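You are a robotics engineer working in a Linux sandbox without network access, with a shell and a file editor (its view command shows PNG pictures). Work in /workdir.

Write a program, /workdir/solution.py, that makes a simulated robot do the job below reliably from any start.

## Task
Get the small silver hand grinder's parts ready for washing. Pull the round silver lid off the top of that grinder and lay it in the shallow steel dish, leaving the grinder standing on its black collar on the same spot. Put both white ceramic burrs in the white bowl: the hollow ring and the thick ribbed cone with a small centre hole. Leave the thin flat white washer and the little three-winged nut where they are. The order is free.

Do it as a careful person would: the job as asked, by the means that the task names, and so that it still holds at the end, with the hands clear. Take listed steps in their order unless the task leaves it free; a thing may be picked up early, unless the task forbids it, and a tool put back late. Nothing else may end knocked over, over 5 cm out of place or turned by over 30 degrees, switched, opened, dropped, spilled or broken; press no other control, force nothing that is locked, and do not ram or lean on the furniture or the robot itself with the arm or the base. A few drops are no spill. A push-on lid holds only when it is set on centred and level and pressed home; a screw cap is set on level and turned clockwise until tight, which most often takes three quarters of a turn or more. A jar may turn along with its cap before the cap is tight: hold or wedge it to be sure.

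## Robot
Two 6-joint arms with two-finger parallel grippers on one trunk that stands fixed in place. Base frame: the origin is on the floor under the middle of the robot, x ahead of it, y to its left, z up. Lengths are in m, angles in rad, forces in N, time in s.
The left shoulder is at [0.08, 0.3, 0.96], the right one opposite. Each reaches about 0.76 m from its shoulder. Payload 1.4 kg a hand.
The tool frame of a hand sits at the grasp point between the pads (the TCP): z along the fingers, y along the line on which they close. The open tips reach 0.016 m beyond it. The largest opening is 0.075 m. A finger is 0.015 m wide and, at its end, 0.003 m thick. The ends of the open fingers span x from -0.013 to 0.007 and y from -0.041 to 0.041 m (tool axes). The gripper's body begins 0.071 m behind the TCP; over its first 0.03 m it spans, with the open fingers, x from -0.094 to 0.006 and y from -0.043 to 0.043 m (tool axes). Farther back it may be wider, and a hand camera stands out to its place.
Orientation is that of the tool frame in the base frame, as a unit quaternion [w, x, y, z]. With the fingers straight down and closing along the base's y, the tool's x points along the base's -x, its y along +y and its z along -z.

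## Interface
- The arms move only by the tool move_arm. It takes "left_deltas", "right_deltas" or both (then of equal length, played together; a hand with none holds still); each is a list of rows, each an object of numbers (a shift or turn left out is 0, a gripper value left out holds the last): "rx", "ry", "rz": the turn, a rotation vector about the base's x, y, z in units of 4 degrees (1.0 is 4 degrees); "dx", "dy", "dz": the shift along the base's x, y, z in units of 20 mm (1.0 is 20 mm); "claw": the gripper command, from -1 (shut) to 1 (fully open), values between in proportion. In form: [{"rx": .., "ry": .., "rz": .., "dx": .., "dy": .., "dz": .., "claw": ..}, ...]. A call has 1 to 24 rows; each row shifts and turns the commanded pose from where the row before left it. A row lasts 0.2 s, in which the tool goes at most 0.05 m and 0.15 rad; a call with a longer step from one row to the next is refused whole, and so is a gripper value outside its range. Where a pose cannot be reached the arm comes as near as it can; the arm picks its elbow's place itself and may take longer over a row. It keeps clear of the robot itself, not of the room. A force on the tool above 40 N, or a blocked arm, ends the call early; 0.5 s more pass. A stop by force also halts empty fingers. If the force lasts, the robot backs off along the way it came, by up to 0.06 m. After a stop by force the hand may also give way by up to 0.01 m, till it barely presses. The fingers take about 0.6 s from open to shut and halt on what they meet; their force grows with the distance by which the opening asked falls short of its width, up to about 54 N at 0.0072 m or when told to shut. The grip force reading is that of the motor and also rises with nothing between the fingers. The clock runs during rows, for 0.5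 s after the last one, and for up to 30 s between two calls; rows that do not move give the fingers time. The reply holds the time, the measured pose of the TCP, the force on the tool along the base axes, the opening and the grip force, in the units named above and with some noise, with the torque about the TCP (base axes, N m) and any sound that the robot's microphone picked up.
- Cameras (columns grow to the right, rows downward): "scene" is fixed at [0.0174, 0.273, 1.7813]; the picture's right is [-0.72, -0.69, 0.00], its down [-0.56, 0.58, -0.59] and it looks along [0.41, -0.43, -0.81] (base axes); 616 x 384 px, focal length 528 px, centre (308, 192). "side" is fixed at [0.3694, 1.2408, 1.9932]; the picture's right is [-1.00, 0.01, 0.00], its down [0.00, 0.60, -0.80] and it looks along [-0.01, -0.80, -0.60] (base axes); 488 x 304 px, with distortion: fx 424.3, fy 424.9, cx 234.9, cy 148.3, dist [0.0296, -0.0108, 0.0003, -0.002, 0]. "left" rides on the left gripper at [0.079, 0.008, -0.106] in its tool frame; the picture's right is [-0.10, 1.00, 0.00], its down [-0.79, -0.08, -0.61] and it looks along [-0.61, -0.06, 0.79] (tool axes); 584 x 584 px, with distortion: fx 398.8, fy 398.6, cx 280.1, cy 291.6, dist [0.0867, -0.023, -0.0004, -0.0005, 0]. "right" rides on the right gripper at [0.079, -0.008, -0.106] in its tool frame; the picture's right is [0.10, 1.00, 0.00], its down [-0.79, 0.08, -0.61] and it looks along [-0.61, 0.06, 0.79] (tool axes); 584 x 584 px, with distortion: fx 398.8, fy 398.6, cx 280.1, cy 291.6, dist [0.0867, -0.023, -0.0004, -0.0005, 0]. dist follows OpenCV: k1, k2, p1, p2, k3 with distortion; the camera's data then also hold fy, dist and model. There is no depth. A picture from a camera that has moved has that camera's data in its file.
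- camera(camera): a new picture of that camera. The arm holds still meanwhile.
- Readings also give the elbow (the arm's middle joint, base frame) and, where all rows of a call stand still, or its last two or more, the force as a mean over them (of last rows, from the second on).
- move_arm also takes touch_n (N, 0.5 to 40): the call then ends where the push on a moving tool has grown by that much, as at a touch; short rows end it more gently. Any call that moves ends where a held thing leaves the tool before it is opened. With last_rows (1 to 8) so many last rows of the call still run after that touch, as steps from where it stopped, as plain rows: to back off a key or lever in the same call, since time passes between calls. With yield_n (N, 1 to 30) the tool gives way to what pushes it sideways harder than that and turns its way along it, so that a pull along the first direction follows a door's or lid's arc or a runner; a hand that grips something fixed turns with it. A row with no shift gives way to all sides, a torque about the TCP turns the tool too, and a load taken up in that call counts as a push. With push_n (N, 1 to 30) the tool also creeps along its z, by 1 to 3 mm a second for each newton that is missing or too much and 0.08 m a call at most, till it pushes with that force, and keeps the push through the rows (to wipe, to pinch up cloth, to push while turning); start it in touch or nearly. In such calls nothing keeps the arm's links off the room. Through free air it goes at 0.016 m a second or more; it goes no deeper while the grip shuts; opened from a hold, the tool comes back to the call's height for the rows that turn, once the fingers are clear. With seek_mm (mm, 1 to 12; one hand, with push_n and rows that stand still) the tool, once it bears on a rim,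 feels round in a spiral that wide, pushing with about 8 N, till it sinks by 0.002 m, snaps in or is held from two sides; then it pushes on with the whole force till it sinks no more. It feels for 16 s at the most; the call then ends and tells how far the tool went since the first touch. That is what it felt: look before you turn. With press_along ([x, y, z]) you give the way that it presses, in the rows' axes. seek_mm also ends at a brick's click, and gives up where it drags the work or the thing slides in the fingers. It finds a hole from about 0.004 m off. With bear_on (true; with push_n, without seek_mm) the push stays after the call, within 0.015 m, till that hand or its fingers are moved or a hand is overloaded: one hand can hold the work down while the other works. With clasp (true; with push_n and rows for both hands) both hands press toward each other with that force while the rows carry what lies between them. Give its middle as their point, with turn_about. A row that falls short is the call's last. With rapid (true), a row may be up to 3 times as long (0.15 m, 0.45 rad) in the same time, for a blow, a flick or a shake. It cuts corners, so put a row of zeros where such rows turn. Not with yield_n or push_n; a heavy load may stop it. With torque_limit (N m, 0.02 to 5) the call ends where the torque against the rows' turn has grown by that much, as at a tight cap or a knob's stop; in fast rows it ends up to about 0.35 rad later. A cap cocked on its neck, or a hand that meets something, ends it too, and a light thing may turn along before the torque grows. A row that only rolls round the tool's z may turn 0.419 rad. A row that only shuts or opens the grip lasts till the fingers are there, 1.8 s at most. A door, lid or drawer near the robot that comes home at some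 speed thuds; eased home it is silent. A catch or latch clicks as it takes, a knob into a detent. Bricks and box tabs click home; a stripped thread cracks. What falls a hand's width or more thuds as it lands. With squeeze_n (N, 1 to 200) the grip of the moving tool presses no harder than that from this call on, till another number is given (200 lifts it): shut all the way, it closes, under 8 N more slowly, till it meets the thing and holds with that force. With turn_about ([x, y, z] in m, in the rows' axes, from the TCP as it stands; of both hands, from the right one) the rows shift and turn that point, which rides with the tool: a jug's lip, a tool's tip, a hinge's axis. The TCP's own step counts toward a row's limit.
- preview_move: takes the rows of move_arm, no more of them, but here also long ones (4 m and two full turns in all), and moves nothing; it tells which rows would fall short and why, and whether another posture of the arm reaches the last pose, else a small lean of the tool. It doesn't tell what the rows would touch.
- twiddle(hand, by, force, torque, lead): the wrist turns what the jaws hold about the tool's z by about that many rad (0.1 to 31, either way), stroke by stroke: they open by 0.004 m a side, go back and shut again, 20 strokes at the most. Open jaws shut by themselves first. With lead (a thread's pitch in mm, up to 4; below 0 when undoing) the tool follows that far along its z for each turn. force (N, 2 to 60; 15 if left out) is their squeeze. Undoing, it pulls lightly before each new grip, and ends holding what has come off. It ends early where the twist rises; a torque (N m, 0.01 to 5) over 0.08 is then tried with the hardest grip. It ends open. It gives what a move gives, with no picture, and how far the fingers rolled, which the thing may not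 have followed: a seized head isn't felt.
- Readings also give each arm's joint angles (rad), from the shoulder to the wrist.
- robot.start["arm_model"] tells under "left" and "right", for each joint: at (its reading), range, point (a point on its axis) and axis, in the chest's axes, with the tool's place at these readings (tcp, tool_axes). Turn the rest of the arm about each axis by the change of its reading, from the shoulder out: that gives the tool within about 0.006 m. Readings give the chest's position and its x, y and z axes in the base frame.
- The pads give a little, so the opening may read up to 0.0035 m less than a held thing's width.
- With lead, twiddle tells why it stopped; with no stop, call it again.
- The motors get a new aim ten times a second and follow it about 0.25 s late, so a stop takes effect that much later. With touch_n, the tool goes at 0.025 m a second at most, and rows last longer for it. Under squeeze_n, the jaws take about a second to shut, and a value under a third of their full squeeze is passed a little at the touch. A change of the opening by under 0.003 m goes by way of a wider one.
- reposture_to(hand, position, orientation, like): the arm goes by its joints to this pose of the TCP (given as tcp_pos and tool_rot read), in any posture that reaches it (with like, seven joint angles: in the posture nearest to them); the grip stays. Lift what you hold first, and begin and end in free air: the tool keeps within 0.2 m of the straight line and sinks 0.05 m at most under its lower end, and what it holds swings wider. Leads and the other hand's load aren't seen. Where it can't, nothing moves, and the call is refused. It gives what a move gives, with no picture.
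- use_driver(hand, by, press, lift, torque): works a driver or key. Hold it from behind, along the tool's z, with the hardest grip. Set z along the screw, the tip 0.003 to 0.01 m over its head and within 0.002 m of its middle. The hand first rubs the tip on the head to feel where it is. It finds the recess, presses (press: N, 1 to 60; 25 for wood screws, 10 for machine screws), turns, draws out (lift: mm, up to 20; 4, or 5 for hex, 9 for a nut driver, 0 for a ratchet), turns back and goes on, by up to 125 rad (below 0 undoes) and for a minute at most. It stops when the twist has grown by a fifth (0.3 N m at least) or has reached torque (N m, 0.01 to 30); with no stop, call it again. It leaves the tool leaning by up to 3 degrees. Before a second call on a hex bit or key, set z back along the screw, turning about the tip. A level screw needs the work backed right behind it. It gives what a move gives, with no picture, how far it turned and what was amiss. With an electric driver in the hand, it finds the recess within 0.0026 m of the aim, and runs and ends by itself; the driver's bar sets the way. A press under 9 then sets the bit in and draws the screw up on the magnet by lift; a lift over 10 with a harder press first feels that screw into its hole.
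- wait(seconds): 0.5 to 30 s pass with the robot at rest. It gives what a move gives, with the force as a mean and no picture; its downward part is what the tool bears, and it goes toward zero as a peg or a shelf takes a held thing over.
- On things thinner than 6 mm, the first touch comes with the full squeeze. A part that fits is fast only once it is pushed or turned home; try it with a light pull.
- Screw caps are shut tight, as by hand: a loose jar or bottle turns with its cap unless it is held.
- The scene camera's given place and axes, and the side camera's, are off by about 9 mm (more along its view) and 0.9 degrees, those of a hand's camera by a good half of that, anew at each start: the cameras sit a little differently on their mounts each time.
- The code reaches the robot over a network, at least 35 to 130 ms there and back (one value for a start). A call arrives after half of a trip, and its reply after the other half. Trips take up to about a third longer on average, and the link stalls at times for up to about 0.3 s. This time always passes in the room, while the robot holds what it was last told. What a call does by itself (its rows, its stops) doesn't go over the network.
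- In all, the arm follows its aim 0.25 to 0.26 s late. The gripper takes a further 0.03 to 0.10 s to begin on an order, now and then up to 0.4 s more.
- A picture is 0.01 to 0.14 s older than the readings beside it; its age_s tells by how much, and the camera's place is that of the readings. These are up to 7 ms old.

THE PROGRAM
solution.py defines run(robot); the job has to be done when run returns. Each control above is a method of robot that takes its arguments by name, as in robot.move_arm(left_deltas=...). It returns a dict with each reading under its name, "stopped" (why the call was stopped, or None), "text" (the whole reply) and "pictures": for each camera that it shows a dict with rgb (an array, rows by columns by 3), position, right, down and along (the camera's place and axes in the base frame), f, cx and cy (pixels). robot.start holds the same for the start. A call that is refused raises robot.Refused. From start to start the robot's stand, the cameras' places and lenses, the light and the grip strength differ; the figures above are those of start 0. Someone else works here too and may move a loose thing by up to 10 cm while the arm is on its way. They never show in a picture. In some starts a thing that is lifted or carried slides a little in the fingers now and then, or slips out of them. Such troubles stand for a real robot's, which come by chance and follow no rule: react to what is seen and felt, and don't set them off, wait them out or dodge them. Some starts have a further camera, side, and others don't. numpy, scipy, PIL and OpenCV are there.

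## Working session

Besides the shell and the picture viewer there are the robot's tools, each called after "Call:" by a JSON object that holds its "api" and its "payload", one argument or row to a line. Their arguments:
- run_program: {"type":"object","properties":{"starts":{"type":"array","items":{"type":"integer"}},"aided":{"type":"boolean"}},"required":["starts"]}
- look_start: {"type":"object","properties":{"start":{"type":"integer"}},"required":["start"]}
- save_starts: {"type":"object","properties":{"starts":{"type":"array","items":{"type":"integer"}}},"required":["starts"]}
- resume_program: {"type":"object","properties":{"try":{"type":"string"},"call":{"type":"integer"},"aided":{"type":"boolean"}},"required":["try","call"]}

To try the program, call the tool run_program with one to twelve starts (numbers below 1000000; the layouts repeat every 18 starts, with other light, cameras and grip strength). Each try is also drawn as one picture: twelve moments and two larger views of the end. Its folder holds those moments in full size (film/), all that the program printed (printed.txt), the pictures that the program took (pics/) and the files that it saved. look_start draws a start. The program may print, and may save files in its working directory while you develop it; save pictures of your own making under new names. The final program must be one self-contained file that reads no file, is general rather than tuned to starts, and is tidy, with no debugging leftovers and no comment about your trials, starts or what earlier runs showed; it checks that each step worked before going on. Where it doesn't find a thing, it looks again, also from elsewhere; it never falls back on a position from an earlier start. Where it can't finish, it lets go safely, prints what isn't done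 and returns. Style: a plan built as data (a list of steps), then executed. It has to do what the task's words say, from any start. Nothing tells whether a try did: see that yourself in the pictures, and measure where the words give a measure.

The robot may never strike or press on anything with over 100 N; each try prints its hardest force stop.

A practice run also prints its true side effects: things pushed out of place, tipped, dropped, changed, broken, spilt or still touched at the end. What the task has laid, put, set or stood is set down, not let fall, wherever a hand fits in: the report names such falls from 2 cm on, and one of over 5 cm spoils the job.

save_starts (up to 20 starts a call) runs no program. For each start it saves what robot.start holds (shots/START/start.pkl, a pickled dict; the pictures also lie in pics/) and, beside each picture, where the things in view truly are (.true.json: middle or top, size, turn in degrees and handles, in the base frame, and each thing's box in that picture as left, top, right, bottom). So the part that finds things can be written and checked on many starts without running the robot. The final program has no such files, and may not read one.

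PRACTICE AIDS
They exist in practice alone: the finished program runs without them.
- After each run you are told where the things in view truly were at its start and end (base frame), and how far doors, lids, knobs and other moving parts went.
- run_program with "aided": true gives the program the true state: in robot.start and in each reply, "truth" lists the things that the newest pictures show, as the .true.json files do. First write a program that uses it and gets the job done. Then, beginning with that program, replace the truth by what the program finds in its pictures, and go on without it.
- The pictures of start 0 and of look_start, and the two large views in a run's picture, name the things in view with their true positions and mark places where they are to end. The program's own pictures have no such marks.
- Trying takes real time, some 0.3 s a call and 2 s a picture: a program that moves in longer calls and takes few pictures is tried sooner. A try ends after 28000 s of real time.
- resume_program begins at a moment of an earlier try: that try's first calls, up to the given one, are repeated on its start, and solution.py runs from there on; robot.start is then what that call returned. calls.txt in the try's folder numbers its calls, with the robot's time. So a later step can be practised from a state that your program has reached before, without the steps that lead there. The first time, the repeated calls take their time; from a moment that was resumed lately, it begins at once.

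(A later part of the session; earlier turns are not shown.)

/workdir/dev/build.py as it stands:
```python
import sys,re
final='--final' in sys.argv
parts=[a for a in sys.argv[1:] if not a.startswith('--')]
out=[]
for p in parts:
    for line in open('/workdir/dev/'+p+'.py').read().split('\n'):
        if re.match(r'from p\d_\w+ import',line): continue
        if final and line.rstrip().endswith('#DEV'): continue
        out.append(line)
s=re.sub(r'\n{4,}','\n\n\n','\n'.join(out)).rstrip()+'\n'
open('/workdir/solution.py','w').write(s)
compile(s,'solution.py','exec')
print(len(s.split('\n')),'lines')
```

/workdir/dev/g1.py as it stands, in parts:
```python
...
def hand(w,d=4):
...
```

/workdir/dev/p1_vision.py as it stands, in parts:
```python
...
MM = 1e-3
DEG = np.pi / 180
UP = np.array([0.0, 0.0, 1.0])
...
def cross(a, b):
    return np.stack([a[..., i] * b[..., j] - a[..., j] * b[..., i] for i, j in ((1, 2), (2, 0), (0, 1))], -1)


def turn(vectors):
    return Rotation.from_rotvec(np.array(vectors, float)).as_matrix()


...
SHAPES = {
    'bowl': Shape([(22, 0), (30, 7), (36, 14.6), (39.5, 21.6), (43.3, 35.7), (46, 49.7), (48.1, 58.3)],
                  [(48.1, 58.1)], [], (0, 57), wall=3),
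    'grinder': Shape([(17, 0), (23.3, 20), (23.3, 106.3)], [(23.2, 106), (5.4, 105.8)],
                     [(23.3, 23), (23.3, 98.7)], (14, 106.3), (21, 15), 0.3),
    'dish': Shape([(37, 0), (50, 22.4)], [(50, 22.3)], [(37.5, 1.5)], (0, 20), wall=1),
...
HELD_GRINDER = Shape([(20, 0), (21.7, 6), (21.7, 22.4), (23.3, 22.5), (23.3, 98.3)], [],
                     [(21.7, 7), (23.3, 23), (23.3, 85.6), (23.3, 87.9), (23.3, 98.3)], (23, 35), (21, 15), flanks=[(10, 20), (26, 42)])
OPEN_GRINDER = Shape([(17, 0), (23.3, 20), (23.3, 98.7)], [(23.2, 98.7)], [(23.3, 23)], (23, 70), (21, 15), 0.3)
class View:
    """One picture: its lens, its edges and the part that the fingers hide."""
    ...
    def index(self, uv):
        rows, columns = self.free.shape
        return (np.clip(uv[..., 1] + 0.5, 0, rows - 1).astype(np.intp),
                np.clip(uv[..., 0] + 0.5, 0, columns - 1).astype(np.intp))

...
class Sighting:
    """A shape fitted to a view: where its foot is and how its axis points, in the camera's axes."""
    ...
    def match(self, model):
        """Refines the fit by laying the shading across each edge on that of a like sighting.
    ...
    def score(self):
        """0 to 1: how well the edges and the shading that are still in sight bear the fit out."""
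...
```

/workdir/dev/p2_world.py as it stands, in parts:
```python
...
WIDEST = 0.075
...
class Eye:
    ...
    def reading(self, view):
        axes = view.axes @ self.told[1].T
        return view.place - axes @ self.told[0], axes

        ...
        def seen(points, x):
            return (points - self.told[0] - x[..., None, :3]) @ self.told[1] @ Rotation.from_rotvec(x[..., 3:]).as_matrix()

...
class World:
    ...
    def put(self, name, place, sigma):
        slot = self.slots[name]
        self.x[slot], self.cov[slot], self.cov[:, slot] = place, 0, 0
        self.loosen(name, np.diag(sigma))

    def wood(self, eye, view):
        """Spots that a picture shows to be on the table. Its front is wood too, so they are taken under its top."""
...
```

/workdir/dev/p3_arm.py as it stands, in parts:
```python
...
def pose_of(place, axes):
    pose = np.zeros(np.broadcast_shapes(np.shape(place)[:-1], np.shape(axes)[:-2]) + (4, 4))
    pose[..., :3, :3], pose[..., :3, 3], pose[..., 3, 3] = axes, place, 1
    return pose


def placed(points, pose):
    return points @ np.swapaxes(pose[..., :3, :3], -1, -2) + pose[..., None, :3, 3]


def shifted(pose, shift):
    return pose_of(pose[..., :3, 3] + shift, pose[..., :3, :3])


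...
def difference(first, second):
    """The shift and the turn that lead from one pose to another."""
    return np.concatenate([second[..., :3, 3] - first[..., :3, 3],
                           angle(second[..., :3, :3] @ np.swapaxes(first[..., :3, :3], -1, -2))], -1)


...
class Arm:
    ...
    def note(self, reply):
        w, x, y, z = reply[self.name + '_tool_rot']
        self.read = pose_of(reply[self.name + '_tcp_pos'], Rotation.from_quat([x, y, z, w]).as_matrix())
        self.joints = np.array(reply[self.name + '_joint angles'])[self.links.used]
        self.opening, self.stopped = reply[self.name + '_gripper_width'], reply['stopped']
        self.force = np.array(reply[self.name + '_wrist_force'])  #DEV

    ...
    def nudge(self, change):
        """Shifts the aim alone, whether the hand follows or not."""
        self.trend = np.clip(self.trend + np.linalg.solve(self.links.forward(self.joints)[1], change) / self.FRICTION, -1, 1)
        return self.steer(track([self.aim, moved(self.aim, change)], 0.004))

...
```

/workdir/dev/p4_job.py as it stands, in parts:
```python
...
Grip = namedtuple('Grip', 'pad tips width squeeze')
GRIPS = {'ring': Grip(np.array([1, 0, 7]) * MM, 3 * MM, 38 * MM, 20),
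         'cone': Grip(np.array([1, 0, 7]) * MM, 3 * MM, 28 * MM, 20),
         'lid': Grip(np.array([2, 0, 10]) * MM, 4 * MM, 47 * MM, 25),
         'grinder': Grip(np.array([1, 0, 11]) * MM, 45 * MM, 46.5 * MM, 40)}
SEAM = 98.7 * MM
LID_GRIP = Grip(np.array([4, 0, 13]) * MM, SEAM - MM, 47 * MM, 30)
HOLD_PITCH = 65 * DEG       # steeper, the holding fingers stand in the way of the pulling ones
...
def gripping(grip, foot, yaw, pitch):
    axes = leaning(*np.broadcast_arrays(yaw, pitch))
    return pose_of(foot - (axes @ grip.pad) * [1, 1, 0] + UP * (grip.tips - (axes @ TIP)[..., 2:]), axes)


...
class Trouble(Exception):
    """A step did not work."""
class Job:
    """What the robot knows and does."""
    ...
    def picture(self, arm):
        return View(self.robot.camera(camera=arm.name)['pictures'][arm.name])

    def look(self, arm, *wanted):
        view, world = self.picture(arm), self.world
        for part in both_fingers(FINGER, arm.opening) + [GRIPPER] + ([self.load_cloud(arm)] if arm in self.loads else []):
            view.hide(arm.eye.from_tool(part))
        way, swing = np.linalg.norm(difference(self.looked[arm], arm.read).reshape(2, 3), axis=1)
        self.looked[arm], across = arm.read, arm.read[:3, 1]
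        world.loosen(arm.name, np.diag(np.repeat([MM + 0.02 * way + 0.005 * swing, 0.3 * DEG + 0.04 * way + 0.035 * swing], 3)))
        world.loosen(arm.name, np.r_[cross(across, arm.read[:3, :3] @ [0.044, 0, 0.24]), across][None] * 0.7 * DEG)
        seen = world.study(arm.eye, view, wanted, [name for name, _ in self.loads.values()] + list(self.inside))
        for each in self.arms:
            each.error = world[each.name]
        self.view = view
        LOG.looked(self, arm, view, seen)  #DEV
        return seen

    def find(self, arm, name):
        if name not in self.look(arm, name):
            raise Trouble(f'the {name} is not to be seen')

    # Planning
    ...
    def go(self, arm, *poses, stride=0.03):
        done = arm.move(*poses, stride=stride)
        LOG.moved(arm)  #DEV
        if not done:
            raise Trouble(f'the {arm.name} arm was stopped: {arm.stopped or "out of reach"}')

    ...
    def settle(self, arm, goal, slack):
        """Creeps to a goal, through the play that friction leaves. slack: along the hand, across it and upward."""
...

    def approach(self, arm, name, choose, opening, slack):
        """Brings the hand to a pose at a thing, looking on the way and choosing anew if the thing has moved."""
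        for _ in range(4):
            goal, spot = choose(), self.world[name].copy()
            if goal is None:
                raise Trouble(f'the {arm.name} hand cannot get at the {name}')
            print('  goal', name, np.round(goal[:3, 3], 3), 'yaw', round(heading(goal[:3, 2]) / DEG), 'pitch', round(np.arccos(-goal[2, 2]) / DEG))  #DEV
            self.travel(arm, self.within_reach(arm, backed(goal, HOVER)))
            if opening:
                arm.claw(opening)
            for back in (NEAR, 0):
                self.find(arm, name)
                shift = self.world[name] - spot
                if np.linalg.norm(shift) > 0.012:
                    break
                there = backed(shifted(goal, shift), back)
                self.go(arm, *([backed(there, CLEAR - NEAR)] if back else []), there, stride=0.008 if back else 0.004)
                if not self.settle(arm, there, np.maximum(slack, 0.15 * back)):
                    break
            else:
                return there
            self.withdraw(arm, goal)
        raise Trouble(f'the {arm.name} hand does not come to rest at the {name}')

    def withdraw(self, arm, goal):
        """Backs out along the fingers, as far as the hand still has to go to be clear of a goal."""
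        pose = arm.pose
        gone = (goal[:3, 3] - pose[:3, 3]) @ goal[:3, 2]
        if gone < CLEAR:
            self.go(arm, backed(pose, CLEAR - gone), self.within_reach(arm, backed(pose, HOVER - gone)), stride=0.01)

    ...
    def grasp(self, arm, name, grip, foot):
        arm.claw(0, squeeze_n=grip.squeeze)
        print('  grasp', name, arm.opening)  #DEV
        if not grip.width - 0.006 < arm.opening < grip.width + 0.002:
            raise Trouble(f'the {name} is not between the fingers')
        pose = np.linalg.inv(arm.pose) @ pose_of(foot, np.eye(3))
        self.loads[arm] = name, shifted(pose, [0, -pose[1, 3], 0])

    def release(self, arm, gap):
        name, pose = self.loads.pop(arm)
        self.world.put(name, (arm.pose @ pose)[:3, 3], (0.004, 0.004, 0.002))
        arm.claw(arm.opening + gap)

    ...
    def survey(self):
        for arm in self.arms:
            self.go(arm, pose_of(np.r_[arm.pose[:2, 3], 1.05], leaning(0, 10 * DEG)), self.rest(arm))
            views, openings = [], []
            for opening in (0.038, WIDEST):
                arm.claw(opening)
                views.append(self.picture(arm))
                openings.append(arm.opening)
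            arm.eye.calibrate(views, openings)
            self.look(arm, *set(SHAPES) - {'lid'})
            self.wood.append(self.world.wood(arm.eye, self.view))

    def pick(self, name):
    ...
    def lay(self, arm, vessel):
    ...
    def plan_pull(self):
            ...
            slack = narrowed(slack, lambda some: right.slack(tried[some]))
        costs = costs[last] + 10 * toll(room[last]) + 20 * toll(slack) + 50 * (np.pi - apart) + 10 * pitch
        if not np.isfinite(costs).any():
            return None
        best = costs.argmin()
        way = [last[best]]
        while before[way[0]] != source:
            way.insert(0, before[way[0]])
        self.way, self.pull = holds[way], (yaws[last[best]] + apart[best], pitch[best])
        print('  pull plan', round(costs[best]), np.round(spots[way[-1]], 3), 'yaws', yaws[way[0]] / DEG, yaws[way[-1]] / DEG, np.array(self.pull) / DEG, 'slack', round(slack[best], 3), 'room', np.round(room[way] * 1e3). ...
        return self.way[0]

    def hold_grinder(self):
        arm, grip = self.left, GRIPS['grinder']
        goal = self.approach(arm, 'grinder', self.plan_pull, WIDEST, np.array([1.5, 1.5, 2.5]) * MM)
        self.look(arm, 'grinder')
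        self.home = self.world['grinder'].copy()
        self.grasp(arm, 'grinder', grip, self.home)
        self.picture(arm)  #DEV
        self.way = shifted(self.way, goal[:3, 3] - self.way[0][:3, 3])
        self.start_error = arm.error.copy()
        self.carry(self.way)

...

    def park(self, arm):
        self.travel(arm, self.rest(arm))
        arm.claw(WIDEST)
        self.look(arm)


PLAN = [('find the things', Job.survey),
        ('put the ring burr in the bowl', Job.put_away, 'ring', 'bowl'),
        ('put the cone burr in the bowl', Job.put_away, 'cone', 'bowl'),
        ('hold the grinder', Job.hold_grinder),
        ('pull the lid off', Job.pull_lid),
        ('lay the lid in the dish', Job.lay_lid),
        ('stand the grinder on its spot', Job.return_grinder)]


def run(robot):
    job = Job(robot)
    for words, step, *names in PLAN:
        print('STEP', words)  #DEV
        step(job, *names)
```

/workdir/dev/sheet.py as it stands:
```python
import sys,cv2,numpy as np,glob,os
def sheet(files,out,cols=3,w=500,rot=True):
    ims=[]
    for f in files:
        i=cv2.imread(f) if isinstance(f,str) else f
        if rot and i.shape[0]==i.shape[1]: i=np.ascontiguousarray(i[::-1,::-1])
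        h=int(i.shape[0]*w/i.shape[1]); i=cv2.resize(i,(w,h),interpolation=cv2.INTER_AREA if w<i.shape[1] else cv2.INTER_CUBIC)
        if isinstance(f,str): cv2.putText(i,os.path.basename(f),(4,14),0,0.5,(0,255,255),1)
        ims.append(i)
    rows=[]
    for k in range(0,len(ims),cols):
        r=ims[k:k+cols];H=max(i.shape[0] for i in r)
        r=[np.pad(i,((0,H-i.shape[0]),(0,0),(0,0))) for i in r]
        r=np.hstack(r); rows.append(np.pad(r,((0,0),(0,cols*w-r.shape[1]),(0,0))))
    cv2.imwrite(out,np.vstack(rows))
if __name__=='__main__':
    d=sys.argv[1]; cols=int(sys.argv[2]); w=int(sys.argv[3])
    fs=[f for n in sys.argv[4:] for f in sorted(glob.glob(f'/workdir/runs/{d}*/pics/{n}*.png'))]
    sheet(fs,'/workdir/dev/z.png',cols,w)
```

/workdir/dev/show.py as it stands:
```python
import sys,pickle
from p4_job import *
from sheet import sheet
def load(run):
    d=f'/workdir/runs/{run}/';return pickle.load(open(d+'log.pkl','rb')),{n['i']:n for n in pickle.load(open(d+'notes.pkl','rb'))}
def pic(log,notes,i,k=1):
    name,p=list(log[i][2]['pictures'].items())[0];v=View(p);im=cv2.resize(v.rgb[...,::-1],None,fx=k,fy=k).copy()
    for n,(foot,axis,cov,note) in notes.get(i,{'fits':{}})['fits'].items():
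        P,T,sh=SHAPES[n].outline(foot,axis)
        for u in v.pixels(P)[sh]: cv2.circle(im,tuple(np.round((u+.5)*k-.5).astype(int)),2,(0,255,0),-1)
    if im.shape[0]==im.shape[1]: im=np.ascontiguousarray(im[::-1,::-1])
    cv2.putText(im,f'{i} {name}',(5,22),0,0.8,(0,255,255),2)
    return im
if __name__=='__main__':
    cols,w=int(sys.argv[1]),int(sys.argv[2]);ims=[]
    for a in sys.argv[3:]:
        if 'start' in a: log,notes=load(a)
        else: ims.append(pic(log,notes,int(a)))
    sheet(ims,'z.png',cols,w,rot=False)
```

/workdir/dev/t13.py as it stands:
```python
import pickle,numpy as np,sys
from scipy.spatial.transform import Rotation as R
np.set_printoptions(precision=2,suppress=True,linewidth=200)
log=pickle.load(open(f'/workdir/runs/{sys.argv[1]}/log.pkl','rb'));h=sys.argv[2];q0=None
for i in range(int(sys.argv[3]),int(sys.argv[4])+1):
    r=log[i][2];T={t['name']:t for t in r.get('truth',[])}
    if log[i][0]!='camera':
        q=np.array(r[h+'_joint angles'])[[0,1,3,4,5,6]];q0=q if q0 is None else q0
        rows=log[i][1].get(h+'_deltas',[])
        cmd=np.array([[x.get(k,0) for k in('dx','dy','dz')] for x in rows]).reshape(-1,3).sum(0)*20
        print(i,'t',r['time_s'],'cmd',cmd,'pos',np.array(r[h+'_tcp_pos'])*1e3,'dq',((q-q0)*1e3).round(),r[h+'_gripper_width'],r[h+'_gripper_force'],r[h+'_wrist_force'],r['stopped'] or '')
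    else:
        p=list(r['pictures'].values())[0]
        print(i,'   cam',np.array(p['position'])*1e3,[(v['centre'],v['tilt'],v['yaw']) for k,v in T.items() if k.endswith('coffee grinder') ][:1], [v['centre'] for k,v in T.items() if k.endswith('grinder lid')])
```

View /workdir/start0/pics/000_scene.png

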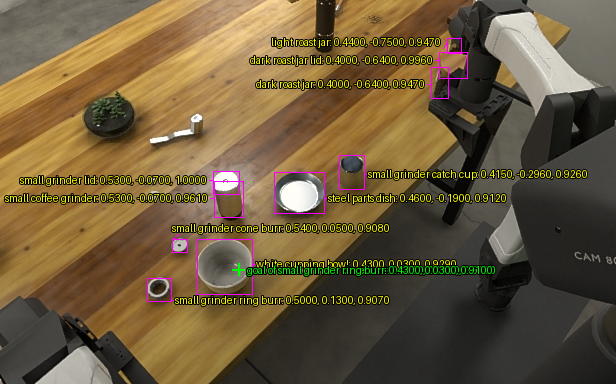

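```bash
cd /workdir/dev; cat ../runs/012_start4/trace.txt | cut -c1-200 | head -20; python3 t13.py 012_start4 left 6 50 | cut -c1-190; python3 -c "
import pickle
s=pickle.load(open('/workdir/shots/1/start.pkl','rb'));print(s['arm_model']['left']['range'])"
```

```text
 11 want 0 0 3 tries 6 foot [-1.1  0.7  1.8] tilt [ 0.4  -0.18] true 1 [0.631, -0.068, 0.961] score 0.87 [-1.3  1.5 -2.2]
 14    sq 8 0.0466 11.4 [619.3 -63.9 961.4] foot [-1.2  1.4  1.9] tilt [ 0.39 -0.45] true 1 [0.631, -0.067, 0.961] score 0.88 [ 2.2 -2.1 -1.1]
 17    sq 3 0.0466 5.7 [619.3 -63.9 961.4] foot [-1.2  1.4  1.9] tilt [ 0.35 -0.45] true 1 [0.631, -0.067, 0.961] score 0.87 [ 1.7 -1.3 -1.1]
 20    sq 1 0.0466 5.0 [619.2 -63.9 961.5] foot [-1.6  0.6  1.8] tilt [ 0.37 -0.46] true 1 [0.631, -0.067, 0.961] score 0.87 [-2.1  2.6 -1.6]
 23    after [620.1 -64.5 963. ] foot [-1.5  1.9  1.8] tilt [-0.15 -0.04] true 0 [0.63, -0.067, 0.961] score 0.83 [ 5.6 -3.9  0.5]
 30 want 0 0 5 tries 1 foot [-0.  -0.6  5. ] tilt [0.1  0.14] true 0 [0.631, -0.069, 0.964] score 0.86 [-1.1  1.1 -0.3]
 33    sq 8 0.0466 10.6 [621.2 -66.4 966.1] foot [-0.4 -1.   4.7] tilt [0.21 0.26] true 0 [0.631, -0.069, 0.963] score 0.86 [-5.2  3.6 -2.4]
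 36    sq 3 0.0466 6.3 [621.6 -66.1 966. ] foot [ 0.  -0.9  4.3] tilt [0.22 0.38] true 1 [0.63, -0.07, 0.963] score 0.86 [-4.7  3.4 -1.9]
 39    sq 1 0.0466 5.6 [622.  -65.7 963.5] foot [ 0.7 -0.2  2.3] tilt [0.26 0.33] true 1 [0.631, -0.07, 0.961] score 0.83 [ 2.1 -1.8 -1. ]
 42    after [625.3 -69.4 972.5] foot [-4.5 -2.2 12.4] tilt [6.82 1.15] true 0 [0.631, -0.071, 0.961] score 0.20 [ 1.1 -1.5  0. ]
 56   HALT left stopped in row 5 (left hand): the arm was blocked (hand on something outside); the commanded pose is now the measured one []
 62 want 0.5 0 3 tries 13 foot [ 5.7 -3.2 27.7] tilt [0.38 2.37] true 20 [0.631, -0.071, 0.981] score 0.22 [-5.3  3.5 16.4]
 65    sq 8 0.0466 12.0 [626.3 -68.7 984.2] foot [ 6.2 -3.7 26.3] tilt [-0.86  3.75] true 20 [0.631, -0.071, 0.981] score 0.21 [-7.8  4.6 16.7]
 68    sq 3 0.0466 6.2 [626.3 -68.8 984.2] foot [ 6.4 -4.  26.3] tilt [-1.05  4.41] true 20 [0.631, -0.071, 0.981] score 0.18 [-7.8  5.3 16.9]
 71    sq 1 0.0466 5.0 [626.3 -68.8 984.2] foot [ 7.9 -3.8 25.9] tilt [-4.44  3.57] true 20 [0.631, -0.071, 0.981] score 0.19 [-8.6  5.4 16.7]
 74    after [626.3 -68.8 984.2] foot [ 4.9 -4.8 25. ] tilt [-0.15  5.23] true 90 [0.578, -0.054, 0.924] score 0.19 [-7.7  5.9 17.2]
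6 t 232.3 cmd [-1.28  1.08  0.63] pos [624.7 -64.3 953.4] dq [0. 0. 0. 0. 0. 0.] 0.0462 35.2 [-8.9, 5.1, -3.1] 
7 t 233.2 cmd [-0.58  0.17  1.12] pos [624.9 -62.6 953.8] dq [-3.  0. -5.  9. -2. -2.] 0.0462 35.0 [-8.0, 5.8, -3.1] 
8 t 234.3 cmd [-0.72 -1.02  0.84] pos [623.4 -64.1 953.8] dq [ 0.  0. -7. 14. -2. -2.] 0.0462 35.0 [-9.7, 7.4, -2.7] 
9 t 235.2 cmd [0.33 0.03 0.84] pos [623.2 -63.8 954.3] dq [ 0.  0. -9. 18.  0. -3.] 0.0462 35.1 [4.8, -4.0, -0.6] 
10 t 236.8 cmd [0. 0. 0.] pos [623.3 -63.5 954. ] dq [ 0.  0. -9. 19.  0. -3.] 0.0462 35.5 [-1.3, 1.5, -2.2] 
11    cam [497.5 -26.3 935.9] [([0.631, -0.068, 0.961], 1, 91.0)] [[0.631, -0.068, 1.0]]
12 t 238.2 cmd [0 0 0] pos [622.9 -63.1 953.7] dq [ 0.  0. -9. 19.  3. -7.] 0.0466 11.0 [-4.8, 3.5, -2.5] 
13 t 239.7 cmd [0. 0. 0.] pos [623.1 -62.8 953.9] dq [ 0.  0. -9. 19.  3. -7.] 0.0466 11.4 [2.2, -2.1, -1.1] 
14    cam [497.4 -26.  936.1] [([0.631, -0.067, 0.961], 1, 91.0)] [[0.631, -0.068, 1.0]]
15 t 240.6 cmd [0 0 0] pos [623.1 -62.8 953.9] dq [ 0.  0. -9. 19.  3. -7.] 0.0466 6.2 [1.8, -1.0, -1.4] 
16 t 242.1 cmd [0. 0. 0.] pos [623.1 -62.8 953.9] dq [ 0.  0. -9. 19.  3. -7.] 0.0466 5.7 [1.7, -1.3, -1.1] 
17    cam [497.4 -26.  936.1] [([0.631, -0.067, 0.961], 1, 91.0)] [[0.631, -0.068, 1.0]]
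18 t 243.6 cmd [0 0 0] pos [622.7 -63.4 954.6] dq [ 2. -2. -7. 19.  3. -7.] 0.0466 4.9 [9.0, -5.9, 0.0] 
19 t 245.2 cmd [0. 0. 0.] pos [623.  -62.8 954. ] dq [ 0.  0. -9. 19.  3. -7.] 0.0466 5.0 [-2.1, 2.6, -1.6] 
20    cam [496.9 -26.5 936. ] [([0.631, -0.067, 0.961], 1, 91.0)] [[0.631, -0.068, 1.0]]
21 t 246.2 cmd [0 0 0] pos [623.9 -63.4 955.4] dq [ 0. -2. -7. 12.  3. -7.] 0.0518 0.1 [5.2, -4.8, 0.9] 
22 t 248.3 cmd [0. 0. 0.] pos [623.9 -63.4 955.5] dq [ 0. -2. -7. 12.  3. -7.] 0.0518 0.2 [5.6, -3.9, 0.5] 
23    cam [498.2 -26.2 936.7] [([0.63, -0.067, 0.961], 0, 91.0)] [[0.63, -0.067, 1.0]]
24 t 249.6 cmd [0 0 0] pos [623.2 -62.7 955.8] dq [  0.   0. -16.  25.   5.  -7.] 0.0462 35.4 [-3.8, 3.0, 0.7] 
25 t 250.7 cmd [ 0.62 -0.47  3.6 ] pos [622.1 -61.6 959.1] dq [  0.   1. -40.  58.   3.  -7.] 0.0462 35.8 [-4.3, 3.6, -2.8] 
26    cam [496.4 -24.8 942.1] [([0.628, -0.066, 0.964], 1, 91.0)] [[0.629, -0.066, 1.003]]
27 t 252.1 cmd [ 3.64 -2.56 -5.21] pos [624.1 -63.1 956.5] dq [ -1.  15. -56.  59.   0.   0.] 0.0462 35.7 [-6.5, 4.5, -2.8] 
28 t 253.0 cmd [ 0.64 -0.78  1.73] pos [625.3 -65.  959. ] dq [ -1.  17. -59.  49.  -4.   0.] 0.0462 35.7 [-2.2, 1.4, -0.3] 
29 t 254.5 cmd [0. 0. 0.] pos [625.3 -65.  958.9] dq [ -1.  17. -59.  49.  -4.   0.] 0.0462 36.3 [-1.1, 1.1, -0.3] 
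30    cam [499.4 -28.  940.7] [([0.631, -0.069, 0.964], 0, 91.0)] [[0.631, -0.069, 1.003]]
31 t 255.9 cmd [0 0 0] pos [625.  -65.2 958.6] dq [  0.  19. -61.  52.  -2.   4.] 0.0466 11.3 [-5.2, 4.4, -2.8] 
32 t 257.5 cmd [0. 0. 0.] pos [625.  -65.3 958.6] dq [  0.  19. -61.  52.  -2.   4.] 0.0466 10.6 [-5.2, 3.6, -2.4] 
33    cam [499.  -28.5 940.6] [([0.631, -0.069, 0.963], 0, 91.0)] [[0.631, -0.069, 1.003]]
34 t 258.9 cmd [0 0 0] pos [625.3 -65.  958.5] dq [ -1.  19. -61.  52.  -7.   5.] 0.0466 6.0 [-5.6, 3.5, -1.2] 
35 t 260.4 cmd [0. 0. 0.] pos [625.4 -65.  958.5] dq [ -1.  19. -61.  52.  -7.   5.] 0.0466 6.3 [-4.7, 3.4, -1.9] 
36    cam [499.5 -28.2 940.3] [([0.63, -0.07, 0.963], 1, 91.0)] [[0.631, -0.07, 1.003]]
37 t 262.1 cmd [0 0 0] pos [626.2 -65.6 956.1] dq [ -1.  21. -54.  37.  -2.   5.] 0.0466 5.2 [4.2, -2.5, -1.4] 
38 t 263.6 cmd [0. 0. 0.] pos [625.8 -64.6 956. ] dq [ -1.  22. -61.  49.  -4.   5.] 0.0466 5.6 [2.1, -1.8, -1.0] 
39    cam [500.3 -28.1 938.3] [([0.631, -0.07, 0.961], 1, 91.0)] [[0.631, -0.07, 1.0]]
40 t 265.0 cmd [0 0 0] pos [628.5 -69.2 965. ] dq [  2.  24. -78.  33.  -4.   5.] 0.0518 0.2 [-4.2, 3.0, -1.4] 
41 t 267.1 cmd [0. 0. 0.] pos [629.1 -68.3 965. ] dq [  0.  24. -78.  33.  -2.   5.] 0.0518 0.1 [1.1, -1.5, 0.0] 
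42    cam [503.8 -32.  943.4] [([0.631, -0.071, 0.961], 0, 91.0)] [[0.631, -0.071, 1.0]]
43 t 268.3 cmd [0 0 0] pos [630.3 -67.4 964.9] dq [ -1.  24. -75.  26.   0.   4.] 0.0462 36.2 [-4.5, 3.9, 0.1] 
44 t 269.4 cmd [-1.07  0.79  2.88] pos [628.7 -66.7 965.5] dq [ -1.  24. -85.  49.   0.   7.] 0.0462 36.8 [-0.4, 0.0, -1.6] 
45    cam [503.  -30.8 944.6] [([0.63, -0.07, 0.961], 1, 91.0)] [[0.63, -0.071, 1.0]]
46 t 274.9 cmd [-4.29  2.74 -2.6 ] pos [622.9 -65.5 970.4] dq [  21. -164.  478. -621.   57.  -89.] 0.0462 36.4 [3.0, -3.2, 4.7] 
47 t 276.1 cmd [-0.25  0.18 -0.76] pos [623.6 -65.8 974.4] dq [  21. -171.  505. -675.   57.  -98.] 0.0462 36.2 [1.4, -1.8, 4.3] 
48 t 277.6 cmd [  1.56   0.82 -15.32] pos [625.  -66.2 978.1] dq [  23. -170.  518. -724.   66. -101.] 0.0462 36.3 [0.1, -0.7, 7.8] 
49 t 279.4 cmd [  0.58   1.1  -17.91] pos [625.7 -65.3 978.4] dq [  23. -168.  518. -733.   73. -101.] 0.0462 36.8 [-6.2, 4.7, 10.5] 
50 t 281.1 cmd [  0.09   0.47 -18.12] pos [626.7 -66.3 977.5] dq [  23. -161.  510. -729.   73. -103.] 0.0462 35.9 [-9.1, 5.2, 14.1] 
[[-2.58309, 3.01942], [-1.53589, 2.05949], [0.0, 0.0], [0.03491, 3.05433], [-1.53589, 1.53589], [0.03491, 3.10669], [-2.05949, 2.05949]]
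```

```bash
cd /workdir/dev; python3 show.py 3 520 010_start4 66 68 153 111 112 106
```

```text
(no output)
```

View /workdir/dev/z.png

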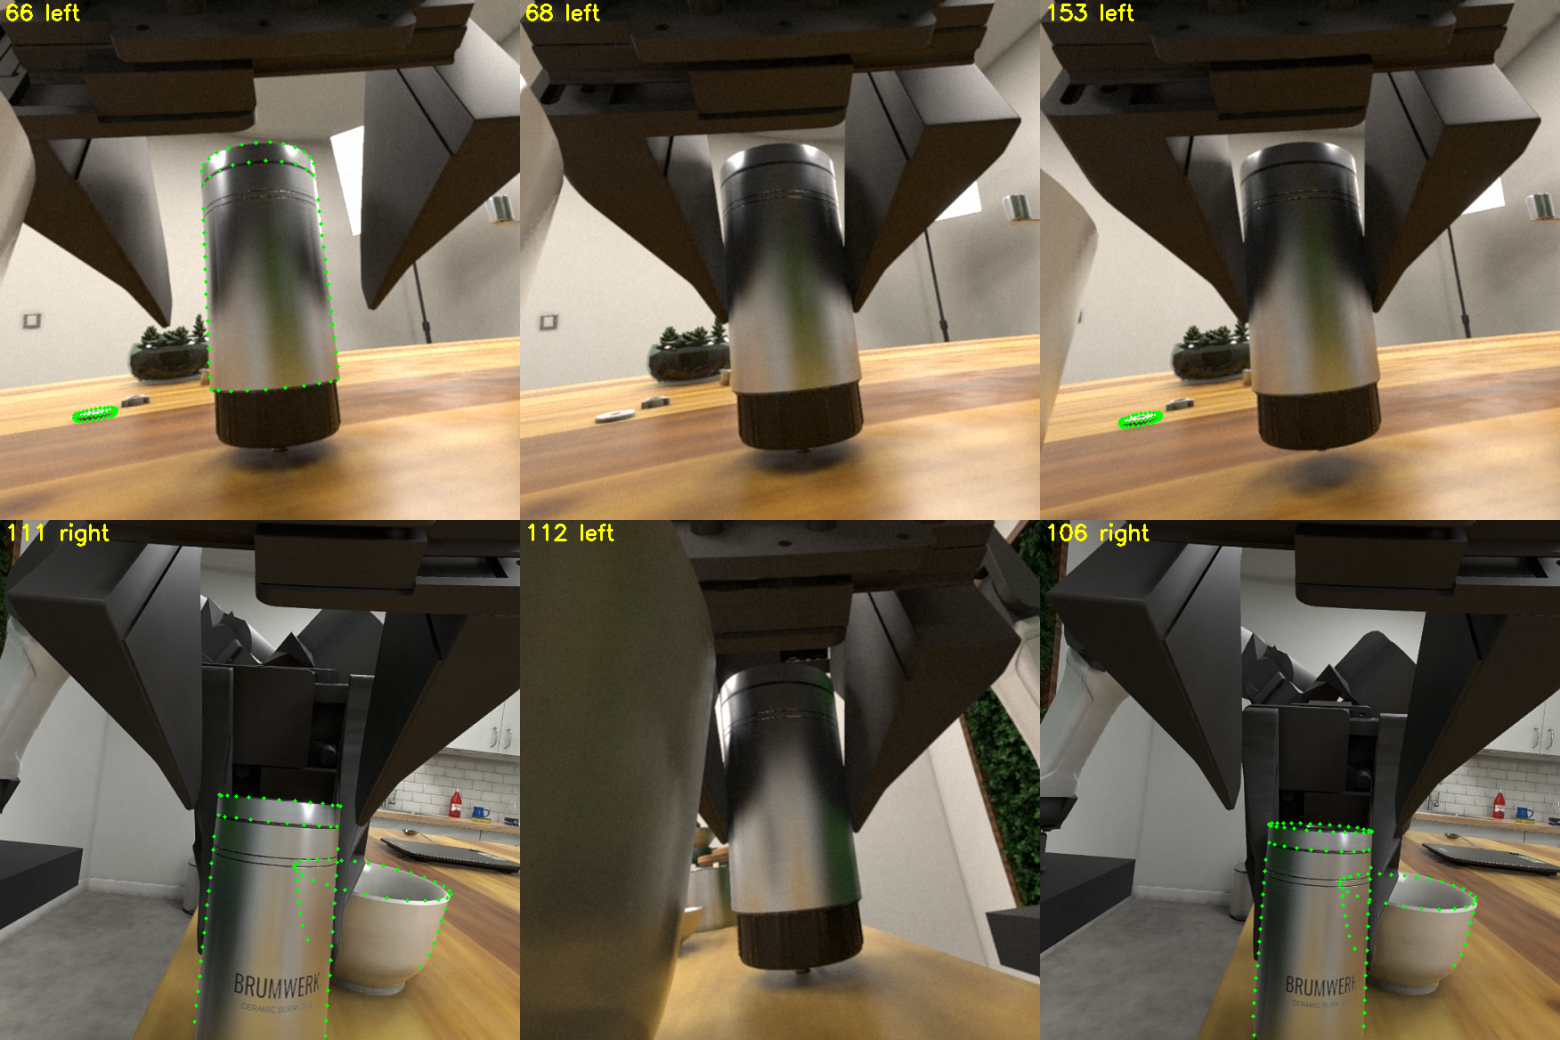

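```bash
cd /workdir/dev; cp p4_job.py old2_p4.py; cat > logger.py <<'EOF'


import pickle, time, traceback, glob
np.set_printoptions(precision=4, suppress=True, linewidth=220)
TRUE_NAMES = {'ring burr': 'ring', 'cone burr': 'cone', 'cupping bowl': 'bowl', 'parts dish': 'dish', 'small coffee grinder': 'grinder',
              'catch cup': 'cup', 'click washer': 'washer', 'small grinder lid': 'lid'}


def _named():
    named = {k: v for k, v in globals().items() if isinstance(v, (type, Shape)) and not k.startswith('_')}
    named.update({'shape ' + k: v for k, v in SHAPES.items()})
    named['LOG'] = LOG
    return named


class _Saver(pickle.Pickler):
    def persistent_id(self, obj):
        return self.ids.get(id(obj))


class _Loader(pickle.Unpickler):
    def persistent_load(self, key):
        return _named()[key]


class Logged:
    def __init__(self, robot):
        self.robot, self.start, self.Refused, self.log = robot, robot.start, robot.Refused, [('start', {}, robot.start)]
        self.notes, self.t0, self.file = [], time.process_time(), open('trace.txt', 'w')

    def __getattr__(self, name):
        def call(**kw):
            reply = getattr(self.robot, name)(**kw)
            self.log.append((name, kw, reply))
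            return reply
        return call

    def truth(self):
        return {v: t for t in self.log[-1][2].get('truth', []) for k, v in TRUE_NAMES.items() if t['name'].endswith(k)}

    def true(self, name):
        t = self.truth().get(name)
        return t and (t['centre'], t['tilt'])

    def say(self, *a, **k):
        _print(f'{len(self.log) - 1:3d}', *a, file=self.file, flush=True)

    def step(self, job, words):
        """True if the step is to be skipped."""
        if self.skip_to:
            if words != self.skip_to:
                return True
            self.skip_to = None
        self.say('STEP', words, 'T%.0f' % self.log[-1][2]['time_s'])
        with open(f'snap_{len(self.log) - 1}.pkl', 'wb') as file:
            saver = _Saver(file)
            saver.ids = {id(v): k for k, v in _named().items()}
            saver.dump((job, words))

    def job(self):
        self.skip_to = None
        if self.start['time_s'] == 0:
            return Job(self)
        run, call = open('/workdir/dev/resume.txt').read().split()
        job, self.skip_to = _Loader(open(f'/workdir/runs/{run}/snap_{call}.pkl', 'rb')).load()
        self.log = [('old', {}, {})] * int(call) + self.log
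        return job

    def looked(self, job, arm, view, seen):
        T, W = self.truth(), job.world
        def err(n):
            return ' (%.0f %.0f)' % tuple((W[n][:2] - T[n]['centre'][:2]) * 1e3) if n in T else ''
        self.say('look', arm.name[0], ' '.join('%.1f' % v for v in W[arm.name] * np.repeat([1e3, 1 / DEG], 3)), '|',
                 ' '.join(f"{n[:4]} {f.note[0]:.2f}/{f.note[1]:.0f}{'*' if f.note[2] else ''}{err(n)}" for n, f in seen.items()), 't%.0f' % (time.process_time() - self.t0))
        self.notes.append(dict(i=len(self.log) - 1, arm=arm.name, error=W[arm.name].copy(), mount=arm.eye.mount, told=arm.eye.told, opening=arm.opening,
                               loads={a.name: l for a, l in job.loads.items()}, inside=dict(job.inside), things={n: W[n].copy() for n in W.known},
                               fits={n: (f.foot, f.axis, f.cov, f.note) for n, f in seen.items()}))

    def moved(self, arm):
        self.say('   move', arm.name[0], ' '.join('%.1f' % v for v in arm.last), 'F', arm.force, 'w', arm.opening)


_run, _print = run, print


def run(robot):
    global LOG, print
    robot = LOG = Logged(robot)
    print = LOG.say
    try:
        _run(robot)
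    except Exception:
        print(traceback.format_exc())
        _print(traceback.format_exc()[-300:])
    finally:
        pickle.dump(robot.log, open('log.pkl', 'wb'))
        pickle.dump(robot.notes, open('notes.pkl', 'wb'))
EOF
python3 - <<'EOF'
import re
s=open('p4_job.py').read()
a=s.index("    def hold_grinder(self):");b=s.index("    def park(self, arm):")
new='''    def held_pose(self, arm):
        """The pose of what a hand holds."""
        return arm.pose @ self.loads[arm][1]

    def watch_grinder(self, view):
        """Measures how the grinder sits in the holding hand."""
        arm = self.left
        pose, mount = self.loads[arm][1], pose_of(*arm.eye.mount)
        options = [(0, 0), *product((0, -6, 6, -12, 12), (0, -5, 5, -10, 10, -16))]
        fit = None
        for swing, slide in options:
            guess = np.linalg.inv(mount) @ pose_of(0, turn([0, swing * DEG, 0])) @ pose @ pose_of(UP * slide * MM, np.eye(3))
            new = Sighting(view, HELD_GRINDER, guess[:3, 3], guess[:3, 2])
            fit = max(fit or new, new, key=Sighting.score)
            if fit.score() > 0.7:
                break
        if fit.score() < 0.5:
            raise Trouble('the grinder is not upright between the fingers')
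        fit.match(self.upright)
        self.loads[arm] = 'grinder', pose_of(placed(fit.foot[None], mount)[0], turn(cross(pose[:3, 2], mount[:3, :3] @ fit.axis)) @ pose[:3, :3])
        now = self.held_pose(arm)  #DEV
        print('   held %.2f' % fit.score(), 'in hand', np.round(difference(self.first_hold, self.loads[arm][1]) * np.repeat([1e3, 1 / DEG], 3), 1), 'foot', np.round((now[:3, 3] - self.home[:3, 3]) * 1e3, 1), 'tilt', np.round(now[:2, 2] / DEG, 2), LOG.true('grinder'))  #DEV

    def holding(self, pose):
        """The hand's pose that brings the grinder into a pose."""
        return pose @ np.linalg.inv(self.loads[self.left][1])

    def hold_grinder(self):
        arm, grip = self.left, GRIPS['grinder']
        self.approach(arm, 'grinder', self.plan_pull, WIDEST, np.array([1.5, 1.5, 2.5]) * MM)
        fit = self.find(arm, 'grinder')
        fit = self.upright = Sighting(View(self.shot), HELD_GRINDER, fit.foot, fit.axis)
        self.way = shifted(self.way, self.world['grinder'] - self.way[0][:3, 3])
        self.home, mount = self.way[0], pose_of(*arm.eye.mount)
        axes = arm.pose[:3, :3].T @ self.home[:3, :3]
        pose = pose_of(placed(fit.foot[None], mount)[0], turn(cross(axes[:, 2], mount[:3, :3] @ fit.axis)) @ axes)
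        self.home_error, self.home_lead = difference(arm.read, self.home @ np.linalg.inv(pose)), difference(arm.read, arm.aim)
        print('  home error', np.round((self.home_error - arm.error) * np.repeat([1e3, 1 / DEG], 3), 1), 'lead', np.round(self.home_lead * np.repeat([1e3, 1 / DEG], 3), 1))  #DEV
        self.first_hold = pose  #DEV
        self.grasp(arm, 'grinder', grip, self.world['grinder'])
        self.loads[arm] = 'grinder', pose
        self.watch_grinder(self.picture(arm))
        self.carry(self.way)

    def carry(self, way):
        """Takes the grinder along a way, just clear of the table."""
        arm = self.left
        for part in [way[:1], *np.array_split(way[1:], len(way) // 5 + 1)]:
            poses = self.holding(shifted(part, UP * SKIM))
            self.go(arm, *poses, stride=0.008)
            self.settle(arm, poses[-1], np.array([5, 5, 2.5]) * MM)
            self.look(arm)
            self.watch_grinder(View(self.shot))

    def pull_lid(self):
        holder, arm = self.left, self.right
        foot = self.held_pose(holder)[:3, 3]
        load = self.loads.pop(holder)
        self.world.put('grinder', foot, (0.005, 0.005, 0.004))

        def locate(fit):
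            place, axes = arm.eye.pose(fit.view, arm.error)
            return place + axes @ (fit.foot + SEAM * fit.axis) - SEAM * UP

        goal = self.approach(arm, 'grinder', lambda: gripping(LID_GRIP, self.world['grinder'], *self.pull), LID_GRIP.width + 0.014,
                             np.array([1.5, 2, 1]) * MM, locate)
        foot = locate(self.find(arm, 'grinder'))
        print('  lid at', np.round(difference(gripping(LID_GRIP, foot, *self.pull), arm.pose) * np.repeat([1e3, 1 / DEG], 3), 1))  #DEV
        self.loads[holder] = load
        self.goal, self.foot = goal, foot

    def pull_lid2(self):
        holder, arm, goal, foot = self.left, self.right, self.goal, self.foot
        self.grasp(arm, 'lid', LID_GRIP, foot + UP * 0.093)
        self.world.known.add('lid')
        self.world.shapes['grinder'] = OPEN_GRINDER
        start, start_h = arm.pose, holder.pose
        for up in range(20):
            arm.nudge(np.r_[UP * 0.005, 0, 0, 0])
            holder.note(LOG.log[-1][2])  #DEV
            self.picture(arm)  #DEV
            print('  pull', up, np.round(difference(start, arm.pose) * np.repeat([1e3, 1 / DEG], 3), 1), np.round(difference(start_h, holder.pose) * np.repeat([1e3, 1 / DEG], 3), 1), arm.force, holder.force, arm.opening, LOG.true('lid'), LOG.true('grinder'))  #DEV
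            if arm.stopped or arm.pose[2, 3] - start[2, 3] - holder.pose[2, 3] + start_h[2, 3] > 0.015:
                break
        self.watch_grinder(self.picture(holder))
        self.withdraw(arm, goal)

    def lay_lid(self):
        self.lay(self.right, 'dish')
        self.park(self.right)

    def return_grinder(self):
        self.carry(self.way[::-1])

    def stand_grinder(self):
        arm = self.left
        arm.error = self.home_error
        self.release(arm, 0.03)
        self.withdraw(arm, arm.pose)
        self.look(arm, 'grinder')
        self.park(arm)

'''
s=s[:a]+new+s[b:]
s=s.replace('''        return View(self.robot.camera(camera=arm.name)['pictures'][arm.name])''','''        reply = self.robot.camera(camera=arm.name)
        for each in self.arms:
            each.note(reply)
        self.shot = reply['pictures'][arm.name]
        return View(self.shot)''')
s=s.replace('''        if name not in self.look(arm, name):
            raise Trouble(f'the {name} is not to be seen')
''','''        seen = self.look(arm, name)
        if name not in seen:
            raise Trouble(f'the {name} is not to be seen')
        return seen[name]
''')
s=s.replace("def approach(self, arm, name, choose, opening, slack):","def approach(self, arm, name, choose, opening, slack, locate=None):")
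s=s.replace('''                self.find(arm, name)
                shift = self.world[name] - spot
''','''                fit = self.find(arm, name)
                shift = (locate(fit) if locate else self.world[name]) - spot
''')
s=s.replace("LID_GRIP = Grip(np.array([4, 0, 13]) * MM, SEAM - MM, 47 * MM, 30)","LID_GRIP = Grip(np.array([7, 0, 9]) * MM, SEAM - 5.5 * MM, 47 * MM, 50)\nSKIM = 10 * MM              # how high the grinder is carried")
s=s.replace("45 * MM, 46.5 * MM, 40)","45 * MM, 46.5 * MM, 200)")
s=s.replace("self.way, self.pull = holds[way], (","self.way, self.pull = pose_of(spots[way], turn(np.outer(yaws[way], UP))), (")
s=s.replace("        return self.way[0]\n","        return holds[way[0]]\n")
a=s.index("PLAN = [")
s=s[:a]+'''PLAN = [('find the things', Job.survey),
        ('put the ring burr in the bowl', Job.put_away, 'ring', 'bowl'),
        ('put the cone burr in the bowl', Job.put_away, 'cone', 'bowl'),
        ('hold the grinder', Job.hold_grinder),
        ('get at the lid', Job.pull_lid),
        ('pull the lid off', Job.pull_lid2),
        ('lay the lid in the dish', Job.lay_lid),
        ('bring the grinder back', Job.return_grinder),
        ('stand the grinder on its spot', Job.stand_grinder)]


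def run(robot):
    job = LOG.job()
    for words, step, *names in PLAN:
        if LOG.step(job, words): continue  #DEV
        if 'stand' in words: break  #DEV
        step(job, *names)
'''
s=s.replace("        self.view = view\n","").replace("self.world.wood(arm.eye, self.view)","self.world.wood(arm.eye, view)")
s=s.replace("            self.look(arm, *set(SHAPES) - {'lid'})\n","            self.look(arm, *set(SHAPES) - {'lid'})\n            view = self.view\n")
s=s.replace("        LOG.looked(self, arm, view, seen)  #DEV","        self.view = view\n        LOG.looked(self, arm, view, seen)  #DEV")
open('p4_job.py','w').write(s)
EOF
python3 build.py p1_vision p2_world p3_arm p4_job logger
```

```text
1201 lines
```

Call:
{"api": "run_program", "payload": {
  "starts": [4],
  "aided": true
}}

```text
start 4: the program ran to its end; ended at 4 s after 3 calls; force stops 0; side effects: none; picture: runs/013_start4/film.png
truly, at the start (base frame, m): small coffee grinder middle [0.63, -0.07, 0.961], turned 90.0 degrees; small grinder cone burr middle [0.64, 0.05, 0.908], turned 90.0 degrees; white cupping bowl middle [0.53, 0.03, 0.929], turned 90.0 degrees; small grinder ring burr middle [0.6, 0.13, 0.907], turned 90.0 degrees; small grinder catch cup middle [0.515, -0.296, 0.926], turned 90.0 degrees; steel parts dish middle [0.56, -0.19, 0.912], turned 90.0 degrees; dark roast jar middle [0.5, -0.64, 0.947], turned 90.0 degrees; coffee press middle [0.54, 0.63, 0.986], turned 110.0 degrees; dark roast jar lid middle [0.5, -0.64, 0.996], turned 90.0 degrees; small grinder lid middle [0.63, -0.07, 1.0], turned 90.0 degrees; plunger middle [0.549, 0.605, 1.023], turned 110.0 degrees
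truly, at the end (base frame, m): small coffee grinder middle [0.63, -0.07, 0.961], turned 90.0 degrees; small grinder cone burr middle [0.64, 0.05, 0.908], turned 90.0 degrees; white cupping bowl middle [0.53, 0.03, 0.929], turned 90.0 degrees; small grinder ring burr middle [0.6, 0.13, 0.907], turned 90.0 degrees; small grinder catch cup middle [0.515, -0.296, 0.926], turned 90.0 degrees; steel parts dish middle [0.56, -0.19, 0.912], turned 90.0 degrees; dark roast jar middle [0.5, -0.64, 0.947], turned 90.0 degrees; dark roast jar lid middle [0.5, -0.64, 0.996], turned 90.0 degrees; small grinder lid middle [0.63, -0.07, 1.0], turned 90.0 degrees; plunger middle [0.549, 0.605, 1.023], turned 110.0 degrees
elf.picture(arm))
                 ~~~~~~~~~~~~^^^^^
  File "solution.py", line 713, in picture
    each.note(reply)
    ~~~~~~~~~^^^^^^^
  File "solution.py", line 579, in note
    w, x, y, z = reply[self.name + '_tool_rot']
                 ~~~~~^^^^^^^^^^^^^^^^^^^^^^^^^
KeyError: 'left_tool_rot'
```

```bash
cd /workdir/dev; python3 - <<'EOF'
s=open('p4_job.py').read()
s=s.replace('''        reply = self.robot.camera(camera=arm.name)
        for each in self.arms:
            each.note(reply)
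        self.shot = reply['pictures'][arm.name]
        return View(self.shot)''','''        self.shot = self.robot.camera(camera=arm.name)['pictures'][arm.name]
        view = View(self.shot)
        arm.read = pose_of(*arm.eye.reading(view))
        return view''')
s=s.replace("            holder.note(LOG.log[-1][2])  #DEV\n            self.picture(arm)  #DEV","            holder.note(LOG.log[-1][2])  #DEV\n            self.picture(arm)  #DEV")
open('p4_job.py','w').write(s)
EOF
python3 build.py p1_vision p2_world p3_arm p4_job logger
```

```text
1200 lines
```

Call:
{"api": "run_program", "payload": {
  "starts": [4],
  "aided": true
}}

```text
start 4: the program ran to its end; ended at 19 s after 12 calls; force stops 0; side effects: none; picture: runs/014_start4/film.png
truly, at the start (base frame, m): small coffee grinder middle [0.63, -0.07, 0.961], turned 90.0 degrees; small grinder cone burr middle [0.64, 0.05, 0.908], turned 90.0 degrees; white cupping bowl middle [0.53, 0.03, 0.929], turned 90.0 degrees; small grinder ring burr middle [0.6, 0.13, 0.907], turned 90.0 degrees; small grinder catch cup middle [0.515, -0.296, 0.926], turned 90.0 degrees; steel parts dish middle [0.56, -0.19, 0.912], turned 90.0 degrees; dark roast jar middle [0.5, -0.64, 0.947], turned 90.0 degrees; coffee press middle [0.54, 0.63, 0.986], turned 110.0 degrees; dark roast jar lid middle [0.5, -0.64, 0.996], turned 90.0 degrees; small grinder lid middle [0.63, -0.07, 1.0], turned 90.0 degrees; plunger middle [0.549, 0.605, 1.023], turned 110.0 degrees
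truly, at the end (base frame, m): small coffee grinder middle [0.63, -0.07, 0.961], turned 90.0 degrees; small grinder cone burr middle [0.64, 0.05, 0.908], turned 90.0 degrees; white cupping bowl middle [0.53, 0.03, 0.929], turned 90.0 degrees; small grinder ring burr middle [0.6, 0.13, 0.907], turned 90.0 degrees; small grinder catch cup middle [0.515, -0.296, 0.926], turned 90.0 degrees; steel parts dish middle [0.56, -0.19, 0.912], turned 90.0 degrees; small grinder lid middle [0.63, -0.07, 1.0], turned 90.0 degrees; plunger middle [0.549, 0.605, 1.023], turned 110.0 degrees; dark roast jar lid middle [0.5, -0.64, 0.996], turned 90.0 degrees
 File "solution.py", line 1100, in run
    if LOG.step(job, words): continue  #DEV
       ~~~~~~~~^^^^^^^^^^^^
  File "solution.py", line 1156, in step
    self.say('STEP', words, 'T%.0f' % self.log[-1][2]['time_s'])
                                      ~~~~~~~~~~~~~~~^^^^^^^^^^
KeyError: 'time_s'
```

```bash
cd /workdir/runs; sed -n '/STEP hold the grinder/,$p' 014_start4/trace.txt | grep -v 'move\|travel' | cut -c1-210
```

```text
(no output)
```

```bash
cd /workdir/dev; sed -i "s/'T%.0f' % self.log\[-1\]\[2\]\['time_s'\])/'T%.0f' % max(r[2].get('time_s', 0) for r in self.log))/" logger.py; python3 build.py p1_vision p2_world p3_arm p4_job logger
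```

```text
1200 lines
```

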